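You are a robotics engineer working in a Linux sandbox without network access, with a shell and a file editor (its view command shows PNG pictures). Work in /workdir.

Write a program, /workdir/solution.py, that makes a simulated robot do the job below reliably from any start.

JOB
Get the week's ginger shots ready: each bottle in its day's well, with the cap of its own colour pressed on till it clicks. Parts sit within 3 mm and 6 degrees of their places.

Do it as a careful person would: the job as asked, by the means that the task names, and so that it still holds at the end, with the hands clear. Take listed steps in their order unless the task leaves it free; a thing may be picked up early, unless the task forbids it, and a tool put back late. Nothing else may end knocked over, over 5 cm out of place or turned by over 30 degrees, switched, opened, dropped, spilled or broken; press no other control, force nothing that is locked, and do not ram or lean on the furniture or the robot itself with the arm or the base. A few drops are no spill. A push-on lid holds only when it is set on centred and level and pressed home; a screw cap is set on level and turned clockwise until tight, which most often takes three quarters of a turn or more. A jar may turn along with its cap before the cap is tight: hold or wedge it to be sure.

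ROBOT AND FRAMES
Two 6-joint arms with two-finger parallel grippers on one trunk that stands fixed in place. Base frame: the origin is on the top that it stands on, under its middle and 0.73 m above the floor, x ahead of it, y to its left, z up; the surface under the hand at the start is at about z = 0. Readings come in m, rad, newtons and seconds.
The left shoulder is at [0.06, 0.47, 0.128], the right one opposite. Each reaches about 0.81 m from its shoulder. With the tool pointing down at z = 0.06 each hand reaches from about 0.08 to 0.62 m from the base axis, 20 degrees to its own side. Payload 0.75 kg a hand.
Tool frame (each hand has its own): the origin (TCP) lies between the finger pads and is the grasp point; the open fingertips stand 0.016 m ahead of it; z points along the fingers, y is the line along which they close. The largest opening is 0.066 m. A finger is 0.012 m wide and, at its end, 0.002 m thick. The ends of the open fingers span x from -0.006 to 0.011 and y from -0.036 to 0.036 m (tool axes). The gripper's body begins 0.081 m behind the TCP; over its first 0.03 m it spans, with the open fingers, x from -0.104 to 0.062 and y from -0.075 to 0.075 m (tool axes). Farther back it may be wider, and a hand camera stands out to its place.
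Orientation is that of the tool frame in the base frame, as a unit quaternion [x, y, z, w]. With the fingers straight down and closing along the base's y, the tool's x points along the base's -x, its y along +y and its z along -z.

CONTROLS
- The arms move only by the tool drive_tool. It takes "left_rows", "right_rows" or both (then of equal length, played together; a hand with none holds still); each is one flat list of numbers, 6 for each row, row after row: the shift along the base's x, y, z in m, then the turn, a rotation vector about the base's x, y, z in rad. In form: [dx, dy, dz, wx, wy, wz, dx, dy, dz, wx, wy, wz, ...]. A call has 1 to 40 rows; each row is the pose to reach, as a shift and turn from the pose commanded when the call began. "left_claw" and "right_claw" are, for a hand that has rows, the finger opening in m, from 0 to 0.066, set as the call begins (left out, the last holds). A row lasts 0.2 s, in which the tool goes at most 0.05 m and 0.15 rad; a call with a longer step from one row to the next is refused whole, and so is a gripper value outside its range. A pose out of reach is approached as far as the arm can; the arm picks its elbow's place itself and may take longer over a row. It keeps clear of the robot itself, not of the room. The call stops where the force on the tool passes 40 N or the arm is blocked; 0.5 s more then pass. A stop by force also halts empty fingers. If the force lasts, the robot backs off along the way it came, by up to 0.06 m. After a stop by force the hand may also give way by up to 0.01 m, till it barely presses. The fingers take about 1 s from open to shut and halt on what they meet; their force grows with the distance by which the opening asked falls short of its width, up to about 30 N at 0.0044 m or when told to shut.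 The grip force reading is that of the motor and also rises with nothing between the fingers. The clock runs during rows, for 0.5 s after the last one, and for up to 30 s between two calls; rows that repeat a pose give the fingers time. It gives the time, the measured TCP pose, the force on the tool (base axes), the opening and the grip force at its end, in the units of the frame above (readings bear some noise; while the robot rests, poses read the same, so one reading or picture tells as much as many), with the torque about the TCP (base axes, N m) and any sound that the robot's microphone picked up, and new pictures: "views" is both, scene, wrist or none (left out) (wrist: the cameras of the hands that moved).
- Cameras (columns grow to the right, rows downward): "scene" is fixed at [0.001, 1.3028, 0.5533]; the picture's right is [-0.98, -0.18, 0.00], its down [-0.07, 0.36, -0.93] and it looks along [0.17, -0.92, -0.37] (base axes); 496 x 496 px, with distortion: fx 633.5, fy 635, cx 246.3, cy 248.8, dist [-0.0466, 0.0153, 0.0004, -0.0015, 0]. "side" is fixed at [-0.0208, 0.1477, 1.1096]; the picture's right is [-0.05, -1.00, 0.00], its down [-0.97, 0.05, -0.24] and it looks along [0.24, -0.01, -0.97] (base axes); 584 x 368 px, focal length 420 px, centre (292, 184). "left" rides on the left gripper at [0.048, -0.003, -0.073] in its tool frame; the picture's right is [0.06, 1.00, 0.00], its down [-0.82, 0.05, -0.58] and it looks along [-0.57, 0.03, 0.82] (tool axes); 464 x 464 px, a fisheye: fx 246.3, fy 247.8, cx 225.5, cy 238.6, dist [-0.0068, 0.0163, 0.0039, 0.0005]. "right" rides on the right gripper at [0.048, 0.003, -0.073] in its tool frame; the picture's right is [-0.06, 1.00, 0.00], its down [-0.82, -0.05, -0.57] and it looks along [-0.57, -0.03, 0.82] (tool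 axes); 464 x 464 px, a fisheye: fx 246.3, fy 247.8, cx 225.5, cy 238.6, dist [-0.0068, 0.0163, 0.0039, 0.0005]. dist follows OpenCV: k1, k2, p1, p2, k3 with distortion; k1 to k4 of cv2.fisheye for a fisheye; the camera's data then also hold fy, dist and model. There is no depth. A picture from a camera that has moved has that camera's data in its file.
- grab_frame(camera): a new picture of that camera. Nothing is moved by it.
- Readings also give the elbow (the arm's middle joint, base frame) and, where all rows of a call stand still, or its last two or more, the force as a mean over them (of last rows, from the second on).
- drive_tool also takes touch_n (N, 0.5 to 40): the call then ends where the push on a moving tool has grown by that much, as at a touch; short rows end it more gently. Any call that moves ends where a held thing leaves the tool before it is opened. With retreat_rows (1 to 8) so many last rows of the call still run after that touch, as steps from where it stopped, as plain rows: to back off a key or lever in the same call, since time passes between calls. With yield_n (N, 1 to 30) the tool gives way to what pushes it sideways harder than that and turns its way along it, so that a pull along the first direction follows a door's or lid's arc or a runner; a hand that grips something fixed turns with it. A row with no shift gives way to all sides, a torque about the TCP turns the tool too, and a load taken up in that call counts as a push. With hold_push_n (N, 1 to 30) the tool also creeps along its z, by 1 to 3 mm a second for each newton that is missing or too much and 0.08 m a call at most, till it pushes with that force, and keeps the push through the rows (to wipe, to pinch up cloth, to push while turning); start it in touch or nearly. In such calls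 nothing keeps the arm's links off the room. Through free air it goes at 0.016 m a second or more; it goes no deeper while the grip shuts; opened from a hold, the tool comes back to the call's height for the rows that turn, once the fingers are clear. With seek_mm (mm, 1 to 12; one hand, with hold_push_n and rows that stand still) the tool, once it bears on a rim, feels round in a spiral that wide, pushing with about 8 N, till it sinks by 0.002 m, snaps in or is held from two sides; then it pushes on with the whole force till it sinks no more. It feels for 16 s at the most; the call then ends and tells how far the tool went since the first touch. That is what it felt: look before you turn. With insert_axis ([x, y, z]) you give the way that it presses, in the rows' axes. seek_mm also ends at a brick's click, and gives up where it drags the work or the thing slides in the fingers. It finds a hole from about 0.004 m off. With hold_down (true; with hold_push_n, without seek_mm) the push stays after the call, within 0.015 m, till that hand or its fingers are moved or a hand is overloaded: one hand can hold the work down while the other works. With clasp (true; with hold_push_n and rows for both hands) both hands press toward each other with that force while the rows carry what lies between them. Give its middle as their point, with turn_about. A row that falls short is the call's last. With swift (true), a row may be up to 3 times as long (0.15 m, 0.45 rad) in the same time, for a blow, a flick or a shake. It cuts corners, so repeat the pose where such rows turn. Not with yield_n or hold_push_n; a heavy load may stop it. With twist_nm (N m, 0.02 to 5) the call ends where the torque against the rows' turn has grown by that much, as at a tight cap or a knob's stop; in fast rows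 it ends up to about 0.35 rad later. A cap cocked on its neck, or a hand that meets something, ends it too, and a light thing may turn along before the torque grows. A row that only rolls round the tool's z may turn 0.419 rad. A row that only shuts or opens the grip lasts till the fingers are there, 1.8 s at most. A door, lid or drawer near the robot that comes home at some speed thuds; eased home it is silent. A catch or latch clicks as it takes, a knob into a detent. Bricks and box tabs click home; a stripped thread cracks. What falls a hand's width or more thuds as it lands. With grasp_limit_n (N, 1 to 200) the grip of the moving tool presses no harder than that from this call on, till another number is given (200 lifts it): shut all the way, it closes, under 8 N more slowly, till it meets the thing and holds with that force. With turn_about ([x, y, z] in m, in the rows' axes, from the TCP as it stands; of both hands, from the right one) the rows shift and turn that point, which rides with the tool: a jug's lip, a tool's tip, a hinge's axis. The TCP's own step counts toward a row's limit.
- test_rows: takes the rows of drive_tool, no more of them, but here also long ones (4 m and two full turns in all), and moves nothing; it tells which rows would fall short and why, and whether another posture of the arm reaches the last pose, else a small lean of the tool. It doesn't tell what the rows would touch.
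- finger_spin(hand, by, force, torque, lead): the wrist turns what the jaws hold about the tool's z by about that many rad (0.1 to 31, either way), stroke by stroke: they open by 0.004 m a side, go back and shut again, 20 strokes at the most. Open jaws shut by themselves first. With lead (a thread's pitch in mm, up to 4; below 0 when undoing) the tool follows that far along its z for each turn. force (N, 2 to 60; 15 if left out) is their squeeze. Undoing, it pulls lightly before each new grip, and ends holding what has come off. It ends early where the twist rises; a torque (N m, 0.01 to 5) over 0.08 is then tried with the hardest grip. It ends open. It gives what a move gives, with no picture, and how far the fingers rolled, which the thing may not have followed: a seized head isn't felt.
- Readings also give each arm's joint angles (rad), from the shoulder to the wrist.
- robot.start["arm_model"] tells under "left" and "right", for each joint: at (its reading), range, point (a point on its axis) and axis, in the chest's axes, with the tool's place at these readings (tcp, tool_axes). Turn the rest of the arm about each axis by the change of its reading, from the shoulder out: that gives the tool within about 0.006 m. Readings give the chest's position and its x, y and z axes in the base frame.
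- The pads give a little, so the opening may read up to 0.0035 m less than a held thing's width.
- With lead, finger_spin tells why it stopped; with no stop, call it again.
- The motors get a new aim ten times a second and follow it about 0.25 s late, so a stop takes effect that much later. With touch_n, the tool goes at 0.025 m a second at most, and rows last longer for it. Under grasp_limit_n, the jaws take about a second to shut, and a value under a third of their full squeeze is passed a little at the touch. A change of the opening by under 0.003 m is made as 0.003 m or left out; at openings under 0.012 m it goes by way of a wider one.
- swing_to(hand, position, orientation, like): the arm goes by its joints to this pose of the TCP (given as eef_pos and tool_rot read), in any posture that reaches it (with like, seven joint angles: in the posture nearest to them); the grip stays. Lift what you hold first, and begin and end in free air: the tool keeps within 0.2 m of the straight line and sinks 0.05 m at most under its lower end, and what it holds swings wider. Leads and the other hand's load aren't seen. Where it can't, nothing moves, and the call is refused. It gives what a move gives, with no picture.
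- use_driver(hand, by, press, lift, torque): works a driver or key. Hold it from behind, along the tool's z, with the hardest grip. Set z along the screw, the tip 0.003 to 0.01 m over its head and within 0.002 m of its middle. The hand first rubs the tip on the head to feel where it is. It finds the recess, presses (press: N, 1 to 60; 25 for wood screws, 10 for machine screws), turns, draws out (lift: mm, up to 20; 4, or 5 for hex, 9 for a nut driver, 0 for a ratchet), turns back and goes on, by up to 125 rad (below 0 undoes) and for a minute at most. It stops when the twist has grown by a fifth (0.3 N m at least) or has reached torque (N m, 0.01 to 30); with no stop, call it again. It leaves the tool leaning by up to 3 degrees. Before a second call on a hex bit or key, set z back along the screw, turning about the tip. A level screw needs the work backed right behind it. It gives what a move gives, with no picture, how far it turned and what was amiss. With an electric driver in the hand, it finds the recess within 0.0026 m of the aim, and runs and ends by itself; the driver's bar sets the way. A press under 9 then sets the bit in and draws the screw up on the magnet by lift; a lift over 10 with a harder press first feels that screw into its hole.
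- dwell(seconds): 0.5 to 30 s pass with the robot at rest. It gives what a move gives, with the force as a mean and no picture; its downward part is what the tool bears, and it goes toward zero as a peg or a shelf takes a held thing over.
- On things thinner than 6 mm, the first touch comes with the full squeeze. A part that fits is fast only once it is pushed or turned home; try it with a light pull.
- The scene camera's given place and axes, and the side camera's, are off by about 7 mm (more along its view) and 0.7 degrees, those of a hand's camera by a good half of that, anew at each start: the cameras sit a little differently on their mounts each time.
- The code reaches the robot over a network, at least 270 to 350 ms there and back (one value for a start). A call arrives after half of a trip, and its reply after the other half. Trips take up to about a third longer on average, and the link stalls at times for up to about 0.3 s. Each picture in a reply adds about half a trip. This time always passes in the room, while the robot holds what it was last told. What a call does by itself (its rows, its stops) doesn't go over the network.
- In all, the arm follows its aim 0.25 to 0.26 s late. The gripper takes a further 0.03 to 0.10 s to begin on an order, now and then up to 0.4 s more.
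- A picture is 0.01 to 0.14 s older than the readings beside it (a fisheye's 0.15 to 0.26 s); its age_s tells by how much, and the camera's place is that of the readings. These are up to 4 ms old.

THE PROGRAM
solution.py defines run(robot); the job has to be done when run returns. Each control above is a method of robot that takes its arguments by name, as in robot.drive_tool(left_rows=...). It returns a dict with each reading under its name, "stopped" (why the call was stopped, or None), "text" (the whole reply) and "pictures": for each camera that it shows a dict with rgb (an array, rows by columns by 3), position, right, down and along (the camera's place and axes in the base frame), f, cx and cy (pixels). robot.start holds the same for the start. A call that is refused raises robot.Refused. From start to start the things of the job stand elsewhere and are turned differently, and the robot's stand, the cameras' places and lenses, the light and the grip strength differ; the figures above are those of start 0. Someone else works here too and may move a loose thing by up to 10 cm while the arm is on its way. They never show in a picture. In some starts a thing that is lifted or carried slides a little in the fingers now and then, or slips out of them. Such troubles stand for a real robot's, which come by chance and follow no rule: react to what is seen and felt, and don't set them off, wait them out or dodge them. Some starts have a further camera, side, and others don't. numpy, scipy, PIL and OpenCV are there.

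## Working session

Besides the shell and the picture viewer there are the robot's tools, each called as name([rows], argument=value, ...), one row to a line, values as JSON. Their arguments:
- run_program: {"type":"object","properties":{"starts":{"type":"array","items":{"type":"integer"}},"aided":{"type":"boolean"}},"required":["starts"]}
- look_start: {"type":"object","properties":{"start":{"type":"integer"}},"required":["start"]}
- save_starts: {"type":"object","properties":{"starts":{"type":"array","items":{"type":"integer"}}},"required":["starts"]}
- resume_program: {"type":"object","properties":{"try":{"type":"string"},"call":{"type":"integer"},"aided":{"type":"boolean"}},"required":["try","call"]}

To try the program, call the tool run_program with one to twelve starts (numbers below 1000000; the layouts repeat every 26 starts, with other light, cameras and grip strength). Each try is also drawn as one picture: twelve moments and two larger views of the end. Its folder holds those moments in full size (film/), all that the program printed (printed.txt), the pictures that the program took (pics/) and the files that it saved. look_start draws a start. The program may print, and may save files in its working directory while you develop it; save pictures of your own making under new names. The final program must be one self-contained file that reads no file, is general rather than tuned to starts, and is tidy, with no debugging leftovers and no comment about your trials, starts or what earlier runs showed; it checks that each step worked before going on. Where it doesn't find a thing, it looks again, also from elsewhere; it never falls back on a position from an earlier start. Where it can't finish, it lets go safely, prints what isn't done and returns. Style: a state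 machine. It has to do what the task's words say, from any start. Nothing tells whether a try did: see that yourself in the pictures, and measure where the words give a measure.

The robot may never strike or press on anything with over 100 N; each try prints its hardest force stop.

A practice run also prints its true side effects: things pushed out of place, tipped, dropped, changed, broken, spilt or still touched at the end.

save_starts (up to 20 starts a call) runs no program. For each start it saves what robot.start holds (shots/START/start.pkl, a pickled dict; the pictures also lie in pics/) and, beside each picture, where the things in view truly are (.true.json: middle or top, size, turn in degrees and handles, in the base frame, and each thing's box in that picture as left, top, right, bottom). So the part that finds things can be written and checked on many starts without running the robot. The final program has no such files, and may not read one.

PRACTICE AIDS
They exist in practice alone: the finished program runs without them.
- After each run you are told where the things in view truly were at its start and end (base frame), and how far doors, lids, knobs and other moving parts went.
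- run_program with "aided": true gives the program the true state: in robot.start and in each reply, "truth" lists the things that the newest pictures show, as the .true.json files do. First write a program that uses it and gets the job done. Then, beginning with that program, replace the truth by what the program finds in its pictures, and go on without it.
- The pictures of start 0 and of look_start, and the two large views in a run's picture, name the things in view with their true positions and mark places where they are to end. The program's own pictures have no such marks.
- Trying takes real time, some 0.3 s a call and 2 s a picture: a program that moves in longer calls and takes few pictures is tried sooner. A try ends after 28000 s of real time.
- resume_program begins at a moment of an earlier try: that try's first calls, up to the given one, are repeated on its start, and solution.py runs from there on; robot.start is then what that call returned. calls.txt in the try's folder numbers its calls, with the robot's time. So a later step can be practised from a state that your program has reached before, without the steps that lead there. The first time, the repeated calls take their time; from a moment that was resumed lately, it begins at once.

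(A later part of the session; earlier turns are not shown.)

```bash
cd /workdir && ls && wc -l src/* && cat src/a_base.py src/b_cal.py src/c_rig.py
```

```text
__pycache__
build.sh
cal.pkl
cal1.py
cal2.py
cal3.py
camlib.py
cols.pkl
core.py
dev.py
devlib.py
e1.py
e2.py
e3.py
ed.py
exp.py
fa.py
fing.pkl
fing1.py
fr.py
fr2.py
fric.py
kin.py
lay.py
lg.py
mont.py
o1.txt
o2.txt
ok.py
pics
pm.py
runs
seg.sh
self.pkl
shots
show.py
solution.py
src
src_v1
src_v2
src_v3
standfit.py
start0
surveys.pkl
t1.py
t10.py
t11.py
t12.py
t13.py
t14.py
t15.py
t2.py
t3.py
t4.py
t5.py
t6.py
t7.py
t8.py
t9.py
tr.py
u1.py
u2.py
u3.py
u4.py
u5.py
u6.py
u7.py
u8.py
u9.py
v
w1.py
w2.py
w3.py
  271 src/a_base.py
  260 src/b_cal.py
  153 src/c_rig.py
  234 src/d_see.py
  152 src/d_shape.py
  331 src/e_room.py
   91 src/f_eyes.py
  479 src/g_job.py
 1971 total
"""Ginger shots: stand each bottle in its day's well, then press its own cap on.

The hand cameras calibrate both arms on the fingertips and on the stand, find the
parts, and guide every pick and every placing.  A state machine runs the job.
"""
import functools
import itertools
import re
from dataclasses import dataclass
from enum import Enum, auto

import cv2
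import numpy as np
from scipy import ndimage
from scipy.optimize import linear_sum_assignment
from scipy.spatial.distance import cdist
from scipy.spatial.transform import Rotation

HANDS = ("left", "right")
COLOURS = ("red", "orange", "white", "green", "blue", "purple", "black")
DAYS = ("MON", "TUE", "WED", "THU", "FRI", "SAT", "SUN")
UP, QUARTER = np.array([0.0, 0.0, 1.0]), np.pi / 2

# The parts (m).  The stand's x runs from MON to SUN.
STAND_HALF = (0.175, 0.043)
STAND_TOP = 0.036
WELL_PITCH, WELL_Y, WELL_RADIUS, WELL_FLOOR = 0.048, 0.011, 0.0185, 0.012
TAG_Y, TAG_HALF = -0.027, (0.0204, 0.0098)
BOTTLE_HEIGHT, BOTTLE_RADIUS, NECK_RADIUS = 0.081, 0.0165, 0.0094
CAP_HEIGHT, CAP_RADIUS, CAP_SEAT = 0.018, 0.0135, 0.080

# The gripper (m, tool axes).
OPEN = 0.066
FINGERTIP = np.array([0.0034, 0.0, 0.0162])
CAMERA = np.array([0.048, 0.0, -0.073])


# ---------------------------------------------------------------- geometry

def turn(vector):
    return Rotation.from_rotvec(vector).as_matrix()


def turn_of(matrix):
    return Rotation.from_matrix(matrix).as_rotvec()


def about_z(angle):
    c, s = np.cos(angle), np.sin(angle)
    return np.array([[c, -s, 0], [s, c, 0], [0, 0, 1.0]])


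def about_y(angle):
    c, s = np.cos(angle), np.sin(angle)
    return np.array([[c, 0, s], [0, 1.0, 0], [-s, 0, c]])


def wrap(angle):
    return (angle + np.pi) % (2 * np.pi) - np.pi


def norm(vectors):
    return np.linalg.norm(vectors, axis=-1)


def unit(vectors):
    return vectors / (norm(vectors)[..., None] + 1e-12)


def at_height(point, z):
    return np.array([point[0], point[1], z])


def circle(count):
    angles = np.arange(count) * 2 * np.pi / count
    return np.stack([np.cos(angles), np.sin(angles), np.zeros(count)], 1)


def hand_axes(heading, lean=0.0):
    """Fingers down, the camera looking toward `heading`; `lean` tips the fingers that way."""
    return about_z(heading) @ about_y(np.pi - lean)


@dataclass
class Pose:
    p: np.ndarray
    R: np.ndarray

    def __matmul__(self, other):
        return Pose(self.R @ other.p + self.p, self.R @ other.R)

    def __call__(self, points):
        return np.asarray(points) @ self.R.T + self.p

    def inverse(self):
        return Pose(-self.R.T @ self.p, self.R.T)

    def nudged(self, step):
        """Shifted by step[:3] and turned about its own origin by step[3:]."""
        return Pose(self.p + step[:3], turn(step[3:]) @ self.R)

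    def shifted(self, shift):
        return Pose(self.p + shift, self.R)

    def step_to(self, other):
        return np.r_[other.p - self.p, turn_of(other.R @ self.R.T)]


def jacobian(function, size, step=1e-5):
    base = function(np.zeros(size))
    return base, np.stack([(function(e) - base) / step for e in np.eye(size) * step], -1)


# ---------------------------------------------------------------- kinematics

class Kinematics:
    """One arm's chain, from the robot's own arm model."""
    JOINTS = [0, 1, 3, 4, 5, 6]

    def __init__(self, model, chest):
        self.points = np.array(model["point"])[self.JOINTS] + chest
        self.axes = unit(np.array(model["axis"])[self.JOINTS])
        self.limits = np.array(model["range"])[self.JOINTS]
        self.limits[4, 0] = 0.05  # a straight wrist is singular
        self.tool = Pose(np.array(model["tcp"]) + chest,
                         Rotation.from_matrix(np.array(model["tool_axes"]).T).as_matrix())
        self.tool, self.points, self.axes = self.chain(-np.array(model["at"])[self.JOINTS])
        self.shoulder = self.points[1]
        upper = self.points[2] - self.shoulder
        self.upper, self.crank = norm(upper), np.arctan2(upper[0], upper[2])
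        self.fore = norm(self.points[4] - self.points[2])
        self.hand = norm(self.tool.p - self.points[4])
        self.signs = np.sign(self.axes.sum(1))

    def chain(self, q):
        """The tool's pose and the joints' points and axes at the angles q."""
        link, points, axes = Pose(np.zeros(3), np.eye(3)), [], []
        for point, axis, R in zip(self.points, self.axes, turn(self.axes * np.c_[q])):
            points.append(link(point))
            axes.append(link.R @ axis)
            link = link @ Pose(point - R @ point, R)
        return link @ self.tool, np.array(points), np.array(axes)

    def wrist(self, pose):
        return pose.p - self.hand * pose.R[:, 2]

    def bearing(self, point):
        return np.arctan2(point[1] - self.shoulder[1], point[0] - self.shoulder[0])

    def angles(self, pose):
        """Joint angles for a tool pose; beyond reach, those of the stretched arm."""
        x, y, z = self.wrist(pose) - self.shoulder
        radius, span = np.hypot(x, y), np.sqrt(x * x + y * y + z * z)
        cosine = (self.upper ** 2 + span ** 2 - self.fore ** 2) / (2 * self.upper * span)
        upper = np.arctan2(radius, z) - np.arccos(np.clip(cosine, -1, 1))
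        fore = np.arctan2(radius - self.upper * np.sin(upper), z - self.upper * np.cos(upper))
        waist = np.arctan2(y, x)
        R = (about_z(waist) @ about_y(fore)).T @ pose.R
        return self.signs * np.array([
            waist, upper - self.crank, fore - upper + self.crank, np.arctan2(R[1, 2], R[0, 2]),
            np.arccos(np.clip(R[2, 2], -1, 1)), np.arctan2(R[2, 1], -R[2, 0])])

    def slack(self, pose):
        """How far (m) the pose lies inside the arm's reach; below zero if it is outside."""
        q = self.angles(pose)
        joints = np.minimum(q - self.limits[:, 0], self.limits[:, 1] - q).min()
        return min(self.upper + self.fore - norm(self.wrist(pose) - self.shoulder), 0.2 * joints)


# ---------------------------------------------------------------- pictures

class View:
    """A hand camera's picture with the pose that it was taken from."""

    def __init__(self, picture, pose):
        self.picture, self.pose, self.rgb = picture, pose, picture["rgb"]
        self.focal = np.array([picture["f"], picture.get("fy", picture["f"])])
        self.centre = np.array([picture["cx"], picture["cy"]])
        self.dist = np.array(picture["dist"])

    def stretch(self, angle):
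        k, square = self.dist, angle * angle
        return 1 + square * (k[0] + square * (k[1] + square * (k[2] + square * k[3])))

    def project(self, points, pose=None):
        pose = pose or self.pose
        local = (np.asarray(points) - pose.p) @ pose.R
        radius = np.hypot(local[..., 0], local[..., 1]) + 1e-12
        angle = np.arctan2(radius, local[..., 2])
        return local[..., :2] * (angle * self.stretch(angle) / radius)[..., None] * self.focal + self.centre

    def rays(self, pixels):
        plane = (np.asarray(pixels, float) - self.centre) / self.focal
        angle = seen = norm(plane) + 1e-12
        for _ in range(5):
            angle = seen / self.stretch(angle)
        local = np.concatenate([plane * (np.sin(angle) / seen)[..., None], np.cos(angle)[..., None]], -1)
        return local @ self.pose.R.T

    def on_level(self, pixels, z):
        rays = self.rays(pixels)
        return self.pose.p + rays * ((z - self.pose.p[2]) / np.minimum(rays[..., 2], -1e-3))[..., None]


def stated_pose(picture):
    axes = np.array([picture["right"], picture["down"], picture["along"]]).T
    return Pose(np.array(picture["position"], float), Rotation.from_matrix(axes).as_matrix())


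def sample(image, pixels):
    """The image's values at any array of pixel positions; zero outside."""
    pixels = np.asarray(pixels, np.float32)
    grid = pixels.reshape(-1, pixels.shape[-2], 2)
    values = cv2.remap(image, grid, None, cv2.INTER_LINEAR)
    return values.reshape(pixels.shape[:-1] + image.shape[2:])


def smooth(image, sigma=0.7):
    return cv2.GaussianBlur(np.asarray(image, np.float32), (0, 0), sigma)


def picture_normals(view, points, tangents, outward, pose=None):
    """Pixels of edge points and the edges' normals in the picture, on the `outward` side."""
    pixels = view.project(points, pose)
    along = view.project(points + 1e-4 * tangents, pose) - pixels
    normals = unit(np.stack([along[:, 1], -along[:, 0]], 1))
    side = ((view.project(points + 1e-4 * outward, pose) - pixels) * normals).sum(1)
    return pixels, normals * np.where(side < 0, -1.0, 1.0)[:, None]


def find_edges(image, pixels, normals, reach, least):
    """Where the image rises most along each normal, within `reach` pixels, and if by enough.

    In a colour image it is the change from the colour at one end to that at the other that counts.
    """
    steps = np.arange(-reach - 1, reach + 1.01, 0.5)
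    profile = sample(image, pixels[:, None] + steps[:, None] * normals[:, None])
    if profile.ndim == 3:
        way = unit(profile[:, -2:].mean(1) - profile[:, :2].mean(1)) / (profile.mean((1, 2))[:, None] + 0.02)
        profile = (profile * way[:, None]).sum(2)
    rise, steps, rows = profile[:, 4:] - profile[:, :-4], steps[2:-2], np.arange(len(pixels))
    best = np.clip(np.argmax(rise * (1 - 0.4 * (steps / reach) ** 2), 1), 1, len(steps) - 2)
    for _ in range(2):
        best = best + (rise[rows, best + 1] > rise[rows, best]) - (rise[rows, best - 1] > rise[rows, best])
        best = np.clip(best, 1, len(steps) - 2)
    before, peak, after = rise[rows, best - 1], rise[rows, best], rise[rows, best + 1]
    found = (peak >= before) & (peak >= after) & (peak > least)
    offset = steps[best] + found * 0.25 * (before - after) / np.minimum(before - 2 * peak + after, -1e-6)
    return pixels + offset[:, None] * normals, found


def fit_edges(locate, search, start, prior, reaches, noise=0.5):
    """Fits a model to edges, robustly and under a Gaussian prior about zero.

    locate(x) gives the model's pixels; search(x, reach) gives the edges found near them,
    their normals, which were found and which were in view.  Returns x, its covariance,
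    which points fit and which were in view.
    """
    x, weight_of_prior = np.array(start, float), np.linalg.inv(prior)
    for reach in reaches:
        edges, normals, found, visible = search(x, reach)
        for _ in range(3):
            misfit, J = jacobian(lambda e: ((locate(x + e) - edges) * normals).sum(1), len(x))
            weights = (found & visible) / (1 + (misfit / (0.3 * reach)) ** 2) ** 2 / noise ** 2
            information = J.T @ (J * weights[:, None]) + weight_of_prior
            x = x - np.linalg.solve(information, J.T @ (weights * misfit) + weight_of_prior @ x)
    return x, np.linalg.inv(information), found & visible & (abs(misfit) < 1.0), visible


def spread(*sigmas):
    return np.diag(np.square(np.hstack(sigmas)))


# ---------------------------------------------------------------- fingers

def finger_edges(opening):
    """Points along both fingers' outlines in tool axes, with tangents and outward normals."""
    near, far = np.array([0.0084, 0.0002, 0.0166]), np.array([-0.0016, -0.0001, 0.0158])
    near_way, far_way = np.array([0.187, 0.480, -1]), np.array([-0.368, 0.104, -1])
    lines = [(near, near_way, np.linspace(0.003, 0.03, 12), (1, 0, 0)),
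             (near, far - near, np.linspace(0.2, 0.8, 5), (0, -1, 0)),
             (far, far_way, np.linspace(0.003, 0.045, 14), (0, -1, 0))]
    rows = np.array([(start + t * way + [0, opening / 2, 0], way, out) for start, way, ts, out in lines for t in ts])
    rows = np.concatenate([rows, rows * [1, -1, 1]])
    return rows[:, 0], rows[:, 1], rows[:, 2]


def hand_mask(view, mount, opening):
    """1 where the picture shows the room, 0 where it shows the hand or the lens's rim."""
    height, width = view.rgb.shape[:2]
    mask = np.zeros((height, width), np.uint8)
    cv2.circle(mask, tuple(int(c) for c in view.centre), 278, 1, -1)
    outline = np.array([[0.0084, 0, 0.0166], [0.014, 0.0145, -0.013], [0.019, 0.026, -0.028],
                        [0.026, 0.040, -0.030], [0.03, 0.09, -0.035], [-0.02, 0.09, -0.09],
                        [-0.04, 0.006, -0.09], [-0.03, 0.006, -0.05], [-0.0016, 0, 0.0158]])
    outline = np.concatenate([np.linspace(a, b, 6) for a, b in zip(outline, np.roll(outline, -1, 0))])
    for side in (1, -1):
        pixels = view.project((outline + [0, opening / 2, 0]) * [1, side, 1], mount)
        cv2.fillPoly(mask, [pixels.round().astype(np.int32)], 0)
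    mask[int(0.85 * height):] = 0
    return cv2.erode(mask, np.ones((5, 5)), borderValue=0).astype(np.float32)


# ---------------------------------------------------------------- the stand

def well_centre(day, z):
    return np.array([(day - 3) * WELL_PITCH, WELL_Y, z])


def stand_edges():
    """The stand's edges in its own axes: points, normals toward the marble, blur shift, day."""
    rows = []
    for day in range(7):
        centre = well_centre(day, STAND_TOP)
        rows += [(*(centre + WELL_RADIUS * n), *n, 0.46, day) for n in circle(20)]
        for side in (-1, 1) if COLOURS[day] != "white" else ():
            rows += [(centre[0] + t * TAG_HALF[0], TAG_Y + side * TAG_HALF[1], STAND_TOP + 0.001,
                      0, side, 0, 0, -1) for t in np.linspace(-0.8, 0.8, 6)]
            rows += [(centre[0] + side * TAG_HALF[0], TAG_Y + t * TAG_HALF[1], STAND_TOP + 0.001,
                      side, 0, 0, 0, -1) for t in (-0.5, 0, 0.5)]
    for side in (-1, 1):
        rows += [(t, side * STAND_HALF[1], STAND_TOP, 0, -side, 0, 0.2, -2) for t in np.linspace(-0.165, 0.165, 24)]
        rows += [(side * STAND_HALF[0], t, STAND_TOP, -side, 0, 0, 0.2, -2) for t in np.linspace(-0.035, 0.035, 8)]
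    rows = np.array(rows)
    return rows[:, :3], rows[:, 3:6], rows[:, 6], rows[:, 7].astype(int)


STAND_EDGES = stand_edges()


def stand_grid(cell, margin=0):
    long, wide = round(0.18 / cell) + margin, round(0.048 / cell) + margin
    return np.meshgrid(np.arange(-long, long + 1) * cell, np.arange(-wide, wide + 1) * cell)


def stand_template(cell):
    """The stand from above in rough colours."""
    x, y = stand_grid(cell)
    template = np.zeros(x.shape + (3,), np.float32) + np.float32([0.85, 0.72, 0.55])
< truncated lines 423-456 >
...res = contrast_features(smooth(view.rgb, cell / 0.004) / np.percentile(view.rgb[:200].max(2), 80) * 0.85)
    ones = np.ones(template.shape[:2], np.float32)

    def sums(image, kernel):
        return cv2.matchTemplate(np.ascontiguousarray(image), np.ascontiguousarray(kernel), cv2.TM_CCORR)

    for angle in angles:
        frame = Pose(guess.p, about_z(angle) @ guess.R)
        points = frame(grid)
        pixels = view.project(points)
        seen = np.float32((sample(view.mask, pixels) > 0.99) & ~hidden_by(view.pose.p, points, cylinders))
        patch = sample(features, pixels) * seen[..., None]
        count = np.maximum(sums(seen, ones), 1)
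        cross, power_a, power_b = sums(patch, template), sums((patch ** 2).sum(2), ones), sums(seen, (template ** 2).sum(2))
        for channel in range(3):
            a, b = sums(patch[..., channel], ones), sums(seen, template[..., channel])
            cross, power_a, power_b = cross - a * b / count, power_a - a * a / count, power_b - b * b / count
        score = cross / np.sqrt(np.maximum(power_a * power_b, 1.0)) * (count / ones.size) ** 0.25
        row, column = np.unravel_index(np.argmax(score), score.shape)
        if score[row, column] > best[0]:
            best = score[row, column], Pose(frame(np.array([column - cells, row - cells, 0]) * cell), frame.R)
    return best


def fit_stand(view, stand, prior, start, filled, cylinders, reaches):
    """The correction to the camera's pose that lays the stand's edges onto the picture."""
    points, normals, blur, day = STAND_EDGES
    points, normals = stand(points), normals @ stand.R.T
    tangents, image = np.cross(UP, normals), smooth(view.rgb.min(2))
    eye = view.pose.p + start[:3]
    usable = ~np.isin(day, filled) & ~hidden_by(eye, points, cylinders)
    usable &= (day != -2) | (((eye - points) * normals).sum(1) > 0.002)

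    def search(x, reach):
        pixels, across = picture_normals(view, points, tangents, normals, view.pose.nudged(x))
        edges, found = find_edges(image, pixels, across, reach, 8)
        return edges + blur[:, None] * across, across, found, usable & (sample(view.mask, pixels) > 0.99)

    return fit_edges(lambda x: view.project(points, view.pose.nudged(x)), search, start, prior, reaches)


# ---------------------------------------------------------------- calibration

class Calibration:
    """A Kalman filter over each arm's joint offsets and camera mount, and the stand's place."""
    JOINT_SPREAD = np.radians([0.8, 0.7, 0.7, 2.2, 1.0, 2.8])
    MOUNT_SPREAD = np.r_[0.003, 0.003, 0.005, [0.005] * 3]
    JITTER = spread([0.0005] * 3, [0.002] * 3)
    STAND = slice(24, 27)

    def __init__(self, arms):
        self.arms = arms
        self.x = np.zeros(27)
        self.P = spread(*[self.JOINT_SPREAD, self.MOUNT_SPREAD] * 2, [1.0] * 3)

    @staticmethod
    def joints(hand):
        return slice(12 * HANDS.index(hand), 12 * HANDS.index(hand) + 6)

    @staticmethod
    def mount(hand):
        return slice(12 * HANDS.index(hand) + 6, 12 * HANDS.index(hand) + 12)

    def stand(self, x=None):
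        px, py, yaw = (self.x if x is None else x)[self.STAND]
        return Pose(np.array([px, py, 0]), about_z(yaw))

    def reset_stand(self, pose):
        self.x[self.STAND] = pose.p[0], pose.p[1], np.arctan2(pose.R[1, 0], pose.R[0, 0])
        self.P[self.STAND, :] = self.P[:, self.STAND] = 0
        self.P[self.STAND, self.STAND] = spread(0.03, 0.03, 0.1)

    def true_pose(self, hand, read, x=None):
        """Where the tool truly is when it reads `read`."""
        arm = self.arms[hand]
        q = arm.angles(read)
        offsets = (self.x if x is None else x)[self.joints(hand)]
        return arm.chain(q + offsets)[0] @ arm.chain(q)[0].inverse() @ read

    def read_pose(self, hand, true):
        """What the tool reads when it truly is at `true`."""
        return self.true_pose(hand, true, -self.x)

    def camera(self, shot, x=None):
        x = self.x if x is None else x
        return self.true_pose(shot.hand, shot.read, x) @ shot.stated.nudged(x[self.mount(shot.hand)])

    def view(self, shot):
        view = View(shot.picture, self.camera(shot))
        view.mount = shot.stated.nudged(self.x[self.mount(shot.hand)])
        view.mask = hand_mask(view, view.mount, shot.opening)
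        return view

    def absorb(self, J, prior, step, posterior):
        gain = self.P @ J.T @ np.linalg.inv(prior)
        self.x += gain @ step
        self.P -= gain @ (prior - posterior) @ gain.T

    def learn_from_fingers(self, shot):
        """Places the camera on its hand by the open fingers' outlines."""
        view, image = self.view(shot), smooth(shot.picture["rgb"].max(2))
        points, tangents, outward = finger_edges(shot.opening)
        across, deep = np.arange(-0.015, 0.016, 0.001), np.arange(-0.015, 0.016, 0.003)
        shifts = np.array(list(itertools.product(across, across, deep))) @ view.mount.R.T
        pixels = view.project(points - shifts[:, None], view.mount)
        normals = picture_normals(view, points, tangents, outward, view.mount)[1]
        contrast = np.log((sample(image, pixels + 3 * normals) + 30) / (sample(image, pixels - 3 * normals) + 30))
        start = np.r_[shifts[np.argmax(np.minimum(contrast, 0.5).sum(1))], 0, 0, 0]
        J = np.eye(27)[self.mount(shot.hand)]
        prior = J @ self.P @ J.T + spread([0.0005] * 3, [0.002] * 3)

        def search(x, reach):
            pixels, normals = picture_normals(view, points, tangents, outward, view.mount.nudged(x))
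            edges, found = find_edges(image, pixels, normals, reach, 12)
            return edges, normals, found, np.ones(len(points), bool)

        step, posterior, good, _ = fit_edges(lambda x: view.project(points, view.mount.nudged(x)), search,
                                             start, prior, (6, 4, 3, 2, 2))
        if good.mean() < 0.75:
            return False
        self.absorb(J, prior, step, posterior)
        return True

    def learn_from_stand(self, shot, view, filled=(), cylinders=(), match=None):
        """Fits the stand in a picture.  If it fits, learns from it and corrects the view's pose."""
        stand = self.stand()
        active = np.r_[self.joints(shot.hand), self.mount(shot.hand), self.STAND]
        choose = np.eye(27)[active]

        def relative(e):
            x = self.x + e @ choose
            return view.pose.step_to(stand @ self.stand(x).inverse() @ self.camera(shot, x))

        J = jacobian(relative, len(active))[1] @ choose
        prior = J @ self.P @ J.T + self.JITTER
        start = np.zeros(6) if match is None else view.pose.step_to(stand @ match.inverse() @ view.pose)
        step, posterior, good, visible = fit_stand(view, stand, prior, start, filled, cylinders, (5, 4, 3, 2, 2))
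        if good.sum() < 30 or good.sum() < 0.7 * visible.sum():
            return False
        seen_from = stand.inverse() @ view.pose.nudged(step)
        self.absorb(J, prior, step, posterior)
        self.P[self.joints(shot.hand), self.joints(shot.hand)] += spread([0.0004] * 6)
        self.P[self.STAND, self.STAND] += spread(0.0002, 0.0002, 0.0005)
        view.pose = self.stand() @ seen_from
        return True


class Shot:
    """A hand camera's picture with the readings that go with it."""

    def __init__(self, hand, readings):
        self.hand, self.picture, self.opening = hand, readings["pictures"][hand], readings[hand + "_opening"]
        self.poses = {each: tool_reading(readings, each) for each in HANDS}
        self.read = self.poses[hand]
        self.stated = self.read.inverse() @ stated_pose(self.picture)


def tool_reading(readings, hand):
    return Pose(np.array(readings[hand + "_eef_pos"]), Rotation.from_quat(readings[hand + "_tool_rot"]).as_matrix())


# ---------------------------------------------------------------- moving the arms

def side_of(hand):
    return 1 if hand == "left" else -1


def other(hand):
    return HANDS[1 - HANDS.index(hand)]


def stance(tip, heading, lean=0.0):
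    """The tool's pose with its fingertips at `tip`."""
    R = hand_axes(heading, lean)
    return Pose(np.asarray(tip, float) - R @ FINGERTIP, R)


def attitude(R):
    """The tool's heading, and its tilt from straight down in its own axes."""
    heading = np.arctan2(-R[0, 1], R[1, 1])
    return heading, turn_of(hand_axes(heading).T @ R)


def line(arm, start, end, stride=0.035):
    """Poses along a straight line, turning the way that keeps the wrist's roll in range."""
    (first, first_tilt), (last, last_tilt) = attitude(start.R), attitude(end.R)
    before, after = arm.bearing(arm.wrist(start)), arm.bearing(arm.wrist(end))
    swing = wrap(last - after) - wrap(first - before) + wrap(after - before)
    count = int(max(norm(end.p - start.p) / stride, np.hypot(swing, norm(last_tilt - first_tilt)) / 0.125)) + 1
    return [Pose(start.p + t * (end.p - start.p),
                 hand_axes(first + t * swing) @ turn(first_tilt + t * (last_tilt - first_tilt)))
            for t in np.arange(1, count + 1) / count]


class Rig:
    """Drives the arms in calibrated poses and keeps their newest readings.

    Friction lets each joint trail its command; `trail` tells to which side, from -1 to 1.
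    """

    def __init__(self, robot):
        self.robot, self.readings = robot, robot.start
        chest = np.array(robot.start["chest position"])
        self.arms = {hand: Kinematics(robot.start["arm_model"][hand], chest) for hand in HANDS}
        self.calibration = Calibration(self.arms)
        self.aim = {hand: self.reading(hand) for hand in HANDS}
        self.trail = {hand: np.zeros(6) for hand in HANDS}
        self.clicks = 0

    def reading(self, hand):
        return tool_reading(self.readings, hand)

    def pose(self, hand):
        return self.calibration.true_pose(hand, self.reading(hand))

    def opening(self, hand):
        return self.readings[hand + "_opening"]

    def push(self, hand):
        return self.readings[hand + "_force"][2]

    def reach(self, hand, pose):
        return norm((pose.p - self.arms[hand].shoulder)[:2])

    def play(self, hand):
        """How far (rad) each joint trails at most; the shoulder's friction grows with the reach."""
        shoulder = np.interp(self.reach(hand, self.aim[hand]), (0.3, 0.55), (0.005, 0.009))
        return np.array([0.0035, shoulder, 0.0045, 0.002, 0.0025, 0.003])

    def drive(self, hand, aims, claw=None, **options):
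        """Commands the aims one after another.  False if the arm was stopped or fell short on the way."""
        if claw is not None:
            options[hand + "_claw"] = float(claw)
        for first in range(0, len(aims), 20):
            part, strain = aims[first:first + 20], self.strain(hand)
            rows = [float(v) for aim in part for v in self.aim[hand].step_to(aim)]
            short = self.falls_short(hand, rows)
            self.readings = self.robot.drive_tool(**{hand + "_rows": rows}, **options)
            options.pop(hand + "_claw", None)
            self.clicks += any(word in str(self.readings.get("heard")) for word in ("snap", "click"))
            for change in np.diff([self.arms[hand].angles(aim) for aim in [self.aim[hand]] + part], axis=0):
                self.trail[hand] = np.clip(self.trail[hand] + change / self.play(hand), -1, 1)
            if self.readings["stopped"] or norm(self.reading(hand).p - part[-1].p) > 0.09:
                self.aim[hand] = self.reading(hand)
                return False
            if short:
                self.aim[hand] = self.reading(hand).nudged(strain)
                return False
            self.aim[hand] = part[-1]
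        return True

    def falls_short(self, hand, rows):
        """Whether the arm can't take up the last of the rows; its command then stays where the arm gets to."""
        if np.abs(rows).max() < 1e-6:
            return False
        verdict = re.search(r"fall short: row ([\d, ]+)", self.robot.test_rows(**{hand + "_rows": rows})["text"])
        return bool(verdict) and len(rows) // 6 in map(int, verdict[1].replace(",", " ").split())

    def go(self, hand, *poses, stride=0.035, **options):
        """Commands straight lines through the poses; the soft joints leave the tool a little off."""
        aims = [self.aim[hand]]
        for pose in poses:
            sag = np.interp(self.reach(hand, pose), (0.42, 0.68), (0, 0.017))
            aims += line(self.arms[hand], aims[-1], self.calibration.read_pose(hand, pose.shifted(sag * UP)), stride)
        return self.drive(hand, aims[1:] + aims[-1:], **options)

    def step(self, hand, step, stride=0.02, **options):
        """Shifts and turns the command by a short step, and takes up the play of joints that turn back."""
        arm, aim = self.arms[hand], self.aim[hand]
        q = arm.angles(aim)
        change = arm.angles(aim.nudged(step)) - q
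        slack = self.play(hand) * (np.sign(change) - self.trail[hand]) * np.interp(abs(change), (0.001, 0.003), (0, 1))
        start = arm.chain(q + slack)[0] @ arm.chain(q)[0].inverse() @ aim
        count = int(max(norm(step[:3]) / stride, norm(step[3:]) / 0.09)) + 1
        return self.drive(hand, [start.nudged(step * min(1, row / count)) for row in range(1, count + 2)], **options)

    def lack(self, hand, pose):
        return self.reading(hand).step_to(self.calibration.read_pose(hand, pose))

    def close_in(self, hand, pose, **options):
        """Adds to the command what the tool still lacks of a pose near by."""
        return self.step(hand, self.lack(hand, pose), **options)

    def centre(self, hand, point, target, within):
        """Brings a point of the tool over a target with the wrist, which has the least friction."""
        arm = self.arms[hand]
        for _ in range(5):
            pose, aim = self.pose(hand), self.aim[hand]
            error, lever = at_height(target - pose(point), 0), pose(point) - arm.wrist(pose)
            if norm(error) < within:
                break
            swing, tail = 0.8 * np.cross(lever, error) / (lever @ lever), aim.p - arm.wrist(aim)
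            if not self.step(hand, np.r_[turn(swing) @ tail - tail, swing]):
                return False
        return norm((target - self.pose(hand)(point))[:2]) < within + 0.0022

    def strain(self, hand):
        """How far the command lies beyond the tool."""
        return self.reading(hand).step_to(self.aim[hand])

    def ease(self, hand, strain):
        """Takes the command back to where it strains no more than that."""
        step = self.aim[hand].step_to(self.reading(hand).nudged(strain))
        count = int(norm(step[:3]) / 0.015 + norm(step[3:]) / 0.1) + 1
        self.drive(hand, [self.aim[hand].nudged(step * min(1, row / count)) for row in range(1, count + 2)])

    def grip(self, hand, opening):
        self.drive(hand, [self.aim[hand]] * 3, claw=opening)

    def shoot(self, hand):
        self.drive(hand, [self.aim[hand]], views="wrist")
        return Shot(hand, self.readings)
```

```bash
cd /workdir && cat src/d_see.py src/d_shape.py
```

```text
# ---------------------------------------------------------------- colours

TABLE_COLOUR = np.float32([0.77, 0.685, 0.56])
WHITE, BLACK, JUICE, TABLE = COLOURS.index("white"), COLOURS.index("black"), 7, 8


def ramp(values, zero, one):
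    return np.clip((values - zero) / (one - zero), 0, 1)


def tints(rgb):
    return -np.diff(np.log(rgb + 0.02), axis=-1)


def table_colour(views):
    """The table's usual colour in one camera's pictures."""
    grid = np.stack(np.meshgrid(np.arange(0.1, 0.45, 0.01), np.arange(-0.5, 0.5, 0.01), [0.0]), -1).reshape(-1, 3)
    seen = []
    for view in views:
        pixels = view.project(grid[norm(grid - view.pose.p) < 0.5])
        seen.append(sample(smooth(view.rgb), pixels)[sample(view.mask, pixels) > 0.99])
    seen = np.concatenate(seen)
    return np.median(seen[norm(tints(seen) - np.median(tints(seen), 0)) < 0.07], 0)


def balance(view, table):
    """The picture with the light's colour and strength taken out."""
    rgb = smooth(view.rgb) / table * TABLE_COLOUR
    bare = rgb[(norm(tints(rgb) - tints(TABLE_COLOUR)) < 0.07) & (view.mask > 0) & (rgb[..., 1] > 0.3), 1]
    return rgb * np.float32(TABLE_COLOUR[1] / np.percentile(bare, 60)) if len(bare) > 5000 else rgb


def paints(rgb):
    """How much each pixel looks like each day's colour, like juice and like the table."""
    hue, _, value = np.moveaxis(cv2.cvtColor(rgb, cv2.COLOR_RGB2HSV), -1, 0)
    hue, chroma = (hue + 30) % 360 - 30, value - rgb.min(-1)
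    purity = chroma / (value + 0.03)
    tinted = ramp(purity, 0.15, 0.3) * ramp(chroma, 0.05, 0.11)
    vivid = ramp(purity - ramp(hue, 24, 34) * (0.17 + 0.2 * ramp(value, 0.75, 0.35)), 0.28, 0.43) * ramp(chroma, 0.12, 0.25)

    def hues(low, high, blur):
        return ramp(hue, low - blur, low + blur) * ramp(hue, high + blur, high - blur)

    red, green, blue = hues(-12, 15, 3) * vivid, hues(75, 170, 10) * tinted, hues(195, 245, 8) * tinted
    orange, juice, purple = hues(15, 37, 2.5) * vivid, hues(37, 65, 2.5) * vivid, hues(245, 322, 8) * tinted
    plain = np.clip(1 - red - orange - green - blue - purple - juice, 0, 1)
    grey = ramp(purity, 0.2, 0.11)
    black = plain * ramp(value - 0.22 * grey, 0.33, 0.22)
    table = (plain - black) * (1 - grey) * hues(22, 55, 4)
    return np.stack([red, orange, (plain - black) * grey, green, blue, purple, black, juice, table], -1).astype(np.float16)


# ---------------------------------------------------------------- finding the parts

def upright(foot, radius, bottom, top):
    """Points whose hull is an upright cylinder."""
    return np.concatenate([circle(12) * radius + at_height(foot, z) for z in (bottom, top)])


def stand_blocks(stand, margin=0.004):
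    corners = np.array(list(itertools.product((-0.025 - margin, 0.025 + margin),
                                              (-STAND_HALF[1] - margin, STAND_HALF[1] + margin), (0, STAND_TOP))))
    return [stand(corners + [x, 0, 0]) for x in np.arange(-3, 4) * 0.05]


def blanked(view, mask, solids):
    """The mask without what the solids cover; each solid is the hull of some points."""
    mask = mask.copy()
    for points in solids:
        ahead = points[unit(points - view.pose.p) @ view.pose.R[:, 2] > 0]
        if len(ahead) > 2:
            cv2.fillConvexPoly(mask, cv2.convexHull(view.project(ahead).round().astype(np.int32)), 0)
    return mask


def pick_out(view, mask, points):
    """The paints at any array of points, and whether the mask shows each."""
    columns, rows = np.moveaxis(view.project(points).round().astype(int), -1, 0)
    rows, columns = np.clip(rows, 0, mask.shape[0] - 1), np.clip(columns, 0, mask.shape[1] - 1)
    return view.paints[rows, columns].astype(np.float32), mask[rows, columns]


def probe(view, mask, feet, offsets, ahead=None):
    """Mean paints at offsets (ahead, across, up) from each foot, and the share in view.

    Unless it is given, ahead is toward the camera.
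    """
    ahead = unit((view.pose.p - feet) * [1, 1, 0]) if ahead is None else np.broadcast_to(ahead, feet.shape)
    axes = np.stack([ahead, np.cross(UP, ahead), np.broadcast_to(UP, ahead.shape)], 1)
    values, shown = pick_out(view, mask, feet[:, None] + np.asarray(offsets) @ axes)
    return (values * shown[..., None]).sum(1) / np.maximum(shown.sum(1), 1)[:, None], shown.mean(1)


def arc(radius, z, *degrees):
    return [(radius * np.cos(a), radius * np.sin(a), z) for a in np.radians(degrees)]


def slant(view, feet):
    """The sine of the angle between the vertical and the line of sight."""
    return norm((view.pose.p - feet)[:, :2]) / norm(view.pose.p - feet)


def closeness(view, feet):
    return np.minimum(0.4 / norm(view.pose.p - feet), 1.3) ** 4


LABEL = arc(BOTTLE_RADIUS, 0.022, -40, 0, 40) + arc(BOTTLE_RADIUS, 0.030, -40, 0, 40) + arc(BOTTLE_RADIUS, 0.038, -40, 0, 40)


def bottle_evidence(view, mask, feet):
    """How much each foot looks like that of an upright bottle, and how well it is seen."""
    mouth, mouth_shown = probe(view, mask, feet, arc(0.003, BOTTLE_HEIGHT, 0, 120, 240))
    body, body_shown = probe(view, mask, feet, arc(0.0135, 0.059, -100, -50, 0, 50, 100) + arc(0.015, 0.053, -60, 0, 60))
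    around, _ = probe(view, mask, feet, arc(0.022, 0.055, -90, 90) + arc(0.019, 0.081, -135, -90, 90, 135, 180) + arc(0.026, 0, -45, 0, 45))
    label, _ = probe(view, mask, feet, LABEL)
    score = body[:, JUICE] * (0.75 + 0.25 * mouth[:, JUICE]) - around[:, JUICE] - 0.5 * slant(view, feet) * label[:, JUICE]
    return score[:, None], closeness(view, feet) * ramp(body_shown, 0.5, 1) * ramp(mouth_shown, 0, 1)


def cap_evidence(view, mask, feet):
    """How much each foot looks like that of a cap of each colour, and how well it is seen."""
    inner, inner_shown = probe(view, mask, feet, arc(0.009, CAP_HEIGHT, *range(0, 360, 45)) + arc(0, CAP_HEIGHT, 0) + arc(0.011, 0.008, -40, 0, 40))
    ring, ring_shown = probe(view, mask, feet, arc(0.0195, CAP_HEIGHT, 100, 140, 180, 220, 260) + arc(0.021, 0, -80, -40, 0, 40, 80))
    score = (inner[:, :7] - ring[:, :7]) * ramp(ring[:, TABLE], 0, 0.7)[:, None]
    return score, closeness(view, feet) * ramp(inner_shown, 0.6, 1) * ramp(ring_shown, 0.3, 0.7)


def find_feet(views, masks, feet, evidence, least):
    """The feet that all the views together speak for, best first, with their scores."""
    total, weight = 0.0, np.full(len(feet), 0.15)
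    for view, mask in zip(views, masks):
        score, seen = evidence(view, mask, feet)
        total, weight = total + score * seen[:, None], weight + seen
    scores, found = total / weight[:, None], []
    best = scores.max(1)
    while len(feet) and best.max() > least:
        near = norm(feet - feet[np.argmax(best)])
        share = np.maximum(best - 0.8 * best.max(), 0) * (near < 0.008)
        found.append((share @ feet / share.sum(), scores[np.argmax(best)]))
        best = np.where(near < 0.028, 0, best)
    return found


def worth_probing(views, masks, feet, z, wanted):
    """Those feet over which, at height z, enough of the views show one of the wanted paints."""
    votes, seen = np.zeros(len(feet)), np.full(len(feet), 0.15)
    for view, mask in zip(views, masks):
        values, shown = pick_out(view, mask, feet + z * UP)
        weight = shown * closeness(view, feet)
        votes, seen = votes + weight * values[:, wanted].sum(1), seen + weight
    return feet[votes > 0.2 * seen]


def find_bottles(views, feet, solids):
    """Upright bottles: (foot, how much its label looks like each colour)."""
    masks = [blanked(view, view.mask, solids) for view in views]
    feet = worth_probing(views, masks, feet, 0.055, [JUICE])
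    places = [foot for foot, _ in find_feet(views, masks, feet, bottle_evidence, 0.3)]
    found = []
    for foot in places:
        total, weight = np.zeros(9), 0.02
        for view, mask in zip(views, masks):
            nearer = [bottle_solid(each) for each in places if norm(each - view.pose.p) < norm(foot - view.pose.p)]
            label, shown = probe(view, blanked(view, mask, nearer), foot[None], LABEL)
            seen = (shown * closeness(view, foot[None]) * slant(view, foot[None]) ** 2)[0]
            total, weight = total + seen * label[0], weight + seen
        total[WHITE] += 0.5 * total[TABLE]
        found.append((foot, total[:7] / weight))
    return found


def back(radius, *lengths):
    """Offsets on a lying bottle's back, from under its middle; the lengths count from its foot."""
    return [(length - BOTTLE_HEIGHT / 2, radius * np.sin(angle), BOTTLE_RADIUS + radius * np.cos(angle))
            for length in lengths for angle in (-0.6, 0, 0.6)]


def lying_evidence(view, mask, places, ahead):
    """How much each place looks like that of a bottle lying with its mouth ahead, and how well it is seen."""
    foot, foot_shown = probe(view, mask, places, back(BOTTLE_RADIUS, 0.004, 0.011), ahead)
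    shoulder, shoulder_shown = probe(view, mask, places, back(0.015, 0.057, 0.06), ahead)
    label, _ = probe(view, mask, places, back(BOTTLE_RADIUS, 0.019, 0.034, 0.05), ahead)
    neck, _ = probe(view, mask, places, back(NECK_RADIUS, 0.07, 0.076), ahead)
    around, _ = probe(view, mask, places, [(x, y, BOTTLE_RADIUS) for x in (-0.033, 0.017) for y in (-0.025, 0.025)], ahead)
    score = np.sqrt(foot[:, JUICE] * shoulder[:, JUICE]) - (label + around)[:, JUICE] - 0.3 * neck[:, [JUICE, TABLE]].sum(1)
    return score, closeness(view, places) * ramp(np.minimum(foot_shown, shoulder_shown), 0.5, 1)


def find_lying_bottles(views, feet, solids):
    """Lying bottles: (their place, with their mouth's heading in place of z; their label's likeness to each colour)."""
    masks = [blanked(view, view.mask, solids) for view in views]
    bands = worth_probing(views, masks, feet, 0.028, [JUICE])
    headings = np.repeat(np.radians(np.arange(0, 360, 10)), len(bands))
    ahead = np.c_[np.cos(headings), np.sin(headings), 0 * headings]
    places = np.tile(bands, (36, 1)) + 0.033 * ahead
    total, weight, found = np.zeros(len(places)), np.full(len(places), 0.15), []
    for view, mask in zip(views, masks):
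        score, seen = lying_evidence(view, mask, places, ahead)
        total, weight = total + score * seen, weight + seen
    scores = total / weight
    while len(places) and scores.max() > 0.3:
        best = [np.argmax(scores)]
        labels = [probe(view, mask, places[best], back(BOTTLE_RADIUS, 0.02, 0.027, 0.034, 0.041, 0.048), ahead[best])
                  for view, mask in zip(views, masks)]
        seen = np.array([shown[0] * closeness(view, places[best])[0] for view, (_, shown) in zip(views, labels)])
        look = seen @ [label[0] for label, _ in labels] / seen.sum()
        look[WHITE] += 0.5 * look[TABLE]
        found.append((at_height(places[best[0]], headings[best[0]]), look[:7]))
        scores = np.where(norm(places - places[best]) < 0.035, 0, scores)
    return found


def bottle_solid(foot):
    return np.concatenate([upright(foot, 0.019, foot[2], foot[2] + 0.06), upright(foot, 0.014, foot[2], foot[2] + 0.086)])


def find_caps(views, feet, solids):
    """Caps on the table: (foot, how much it looks like each colour)."""
    masks = [blanked(view, view.mask, solids) for view in views]
    return find_feet(views, masks, worth_probing(views, masks, feet, 0.012, list(range(7))), cap_evidence, 0.25)


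def name_them(found, colours, least):
    """Gives each of the colours the find that suits it, if there is one."""
    if not found or not colours:
        return {}
    looks = np.array([[look[colour] for colour in colours] for _, look in found])
    return {colours[column]: found[row][0] for row, column in zip(*linear_sum_assignment(-looks)) if looks[row, column] > least}


def floor_grid(low, high, cell):
    return np.stack(np.meshgrid(*[np.arange(a, b, cell) for a, b in zip(low, high)], [0.0], indexing="ij"), -1)[:, :, 0]


# ---------------------------------------------------------------- a part's exact pose

# An outline is a table in the part's own axes, for a camera at `eye`.  Each row has a point
# on an edge, the edge's tangent and the way from the edge into the part's paint.
LABEL_FOOT, LABEL_TOP, SHOULDER, NECK_FOOT, MOUTH_RADIUS = 0.015, 0.054, 0.0526, 0.0653, 0.0081


def ring(eye, z, radius, out, up, least=-1.0, most=1.0):
    """A level circle, where its wall faces the camera by a cosine between `least` and `most`."""
    radial = circle(48)
    points = radius * radial + z * UP
    facing = (unit(eye - points) * radial).sum(1)
    return np.hstack([points, np.cross(UP, radial), out * radial + up * UP])[(facing > least) & (facing <= most)]


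def flanks(eye, heights, radius):
    """Both sides of an upright cylinder, if it is seen from the side."""
    away = norm(eye[:2])
    if away < radius + 0.25 * abs(eye[2] - heights[0]):
        return np.zeros((0, 9))
    sides = [about_z(np.arctan2(eye[1], eye[0]) + sign * np.arccos(radius / away))[:, 0] for sign in (-1, 1)]
    return np.array([(*(radius * side + z * UP), *UP, *-side) for side in sides for z in heights])


def shoulder_outline(eye):
    """The edge of the ball that forms the bottle's shoulder."""
    sight = eye - SHOULDER * UP
    near, across = BOTTLE_RADIUS / norm(sight), unit(np.cross(sight, UP + 1e-6))
    around = circle(48) @ [across, np.cross(unit(sight), across), UP]
    normals = near * unit(sight) + np.sqrt(1 - near ** 2) * around
    points = SHOULDER * UP + BOTTLE_RADIUS * normals
    shown = (normals[:, 2] > 0) & (norm(points[:, :2]) > NECK_RADIUS + 0.002)
    shown &= ~hidden_by(eye, points, [(0, 0, NECK_FOOT, BOTTLE_HEIGHT + 0.001, NECK_RADIUS + 0.0015)])
    return np.hstack([points, np.cross(unit(sight), around), -normals])[shown]


def mouth_outline(eye):
    disc = [ring(eye, BOTTLE_HEIGHT, MOUTH_RADIUS, -1, 0)] if unit(eye - BOTTLE_HEIGHT * UP)[2] > 0.3 else []
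    return np.concatenate(disc + [ring(eye, NECK_FOOT, NECK_RADIUS, 1, -1, 0.15), shoulder_outline(eye)])


def bottle_outline(eye):
    walls = [ring(eye, z, BOTTLE_RADIUS, 0, up, 0.12) for z, up in ((LABEL_TOP, 1), (LABEL_FOOT, -1), (0.0003, 1))]
    return np.concatenate(walls + [mouth_outline(eye), flanks(eye, np.linspace(0.002, 0.013, 7), BOTTLE_RADIUS)])


def cap_outline(eye):
    """The cap's silhouette: the far half of an end that is in view, the near half of one that isn't."""
    rims = [ring(eye, z, CAP_RADIUS, -1, 0, most=0) if (eye[2] - z) * out > 0 else ring(eye, z, CAP_RADIUS, -1, -out, least=0)
            for z, out in ((CAP_HEIGHT, 1), (0, -1))]
    return np.concatenate(rims + [flanks(eye, np.linspace(0.003, 0.015, 4), CAP_RADIUS)])


@dataclass(frozen=True)
class Kind:
    name: str
    height: float
    radius: float
    grip_height: float  # of the fingertips on an upright part
    grip_depth: float   # how far they reach past the middle of a fallen one
    opening: float
    outline: object

    def top(self, tilt):
        return 2 * self.radius if tilt % 2 else self.height

    def resting(self, tilt):
        """The part's pose over the spot that it rests on, tipped about y by `tilt` quarter turns."""
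        R = about_y(tilt * QUARTER)
        return Pose(self.top(tilt) / 2 * UP - R[:, 2] * self.height / 2, R)

    def solid(self, pose):
        return pose(upright(np.zeros(3), self.radius + 0.003, 0, self.height))


BOTTLE = Kind("bottle", BOTTLE_HEIGHT, BOTTLE_RADIUS, 0.040, 0.009, 0.060, bottle_outline)
CAP = Kind("cap", CAP_HEIGHT, CAP_RADIUS, 0.006, 0.003, 0.050, cap_outline)


def yellowness(rgb):
    return (np.minimum(0.8 * rgb[..., 0], rgb[..., 1]) - rgb[..., 2]) / (rgb.max(-1) + 0.1)


def paint_shows(view, kind, day, foot):
    """How well the view shows the part's own paint where a part with its foot there would have it."""
    if kind is BOTTLE:
        return probe(view, view.mask, foot[None], arc(0.0135, 0.061, -60, -30, 0, 30, 60))[0][0, JUICE]
    return probe(view, view.mask, foot[None], arc(0.006, CAP_HEIGHT, *range(0, 360, 45)))[0][0, day]


def cap_likeness(view, pose):
    """How near each pixel's colour is to that of the cap at this pose, whatever its shade."""
    pixels = view.project(pose(CAP_HEIGHT / 2 * UP) + CAP_HEIGHT / 2 * UP + circle(12) * 0.007)
    colour = np.median(sample(view.balanced, pixels), 0)
    shade = np.log((view.balanced.mean(-1) + 0.05) / (colour.mean() + 0.05))
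    tint = norm(tints(view.balanced + 0.08) - tints(colour + 0.08))
    return -np.sqrt(tint ** 2 + (0.3 * shade) ** 2 + 0.002).astype(np.float32)


def fit_part(view, outline, day, guess, spreads):
    """A part's pose from its outline, and the share of the outline that fits.

    `spreads` tells how far it may lie from the guess: along the guess's x, y and z, and about its x and y.
    A sixth unknown is how far the blur shifts all edges outward, in thousands of pixels.
    """
    if outline is cap_outline:
        rough = [cap_likeness(view, guess), 0.4 * smooth(view.paints[..., day], 1.0)]
    else:
        rough = [yellowness(view.balanced)]
    exact = rough[0] if outline is mouth_outline else smooth((view.rgb / 255) ** 2.2, 0.6)
    spreads = np.r_[spreads, 0.0005]
    first = outline(guess.inverse()(view.pose.p))
    middle = first[:, 2].mean() * UP
    tries = np.r_[[np.zeros(6)], np.random.default_rng(0).normal(size=(400, 6)) * spreads * [1, 1, 1, 1, 1, 0]]

    def pose(x):
        R = turn([x[3], x[4], 0])
        return guess @ Pose(x[:3] + middle - R @ middle, R)

    def in_picture(x, edges):
        at = pose(x)
        return picture_normals(view, at(edges[:, :3]), edges[:, 3:6] @ at.R.T, edges[:, 6:] @ at.R.T)

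    def contrast(x, image):
        pixels, normals = in_picture(x, first)
        rise = sample(image, pixels + 2 * normals) - sample(image, pixels - 2 * normals)
        return np.mean(np.tanh(rise / 0.16) * sample(view.mask, pixels)) - 0.004 * np.sum((x / spreads) ** 2)

    def refine(x, image, reaches):
        edges = outline(pose(x).inverse()(view.pose.p))
        normals = in_picture(x, edges)[1]

        def locate(x):
            return view.project(pose(x)(edges[:, :3])) - 1000 * x[5] * normals

        def search(x, reach):
            pixels = locate(x)
            seen, found = find_edges(image, pixels, normals, reach, 0.04)
            return seen, normals, found, found | (sample(view.mask, pixels) > 0.5)

        x, _, good, visible = fit_edges(locate, search, x, spread(spreads), reaches)
        return x, good.sum() / max(visible.sum(), 0.5 * len(edges))

    fits = [refine(np.zeros(6), exact, (5, 3, 2, 2))]
    for image in rough:
        x = max(tries, key=lambda x: contrast(x, image))
        x = max(x + 0.3 * tries[:100], key=lambda x: contrast(x, image))
        fits += [refine(start, exact, (3, 2, 2)) for start in (x, refine(x, image, (5, 4))[0])]
    x, share = max(fits, key=lambda fit: fit[1] - 0.015 * np.sum((fit[0] / spreads) ** 2))
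    return pose(x), share
```

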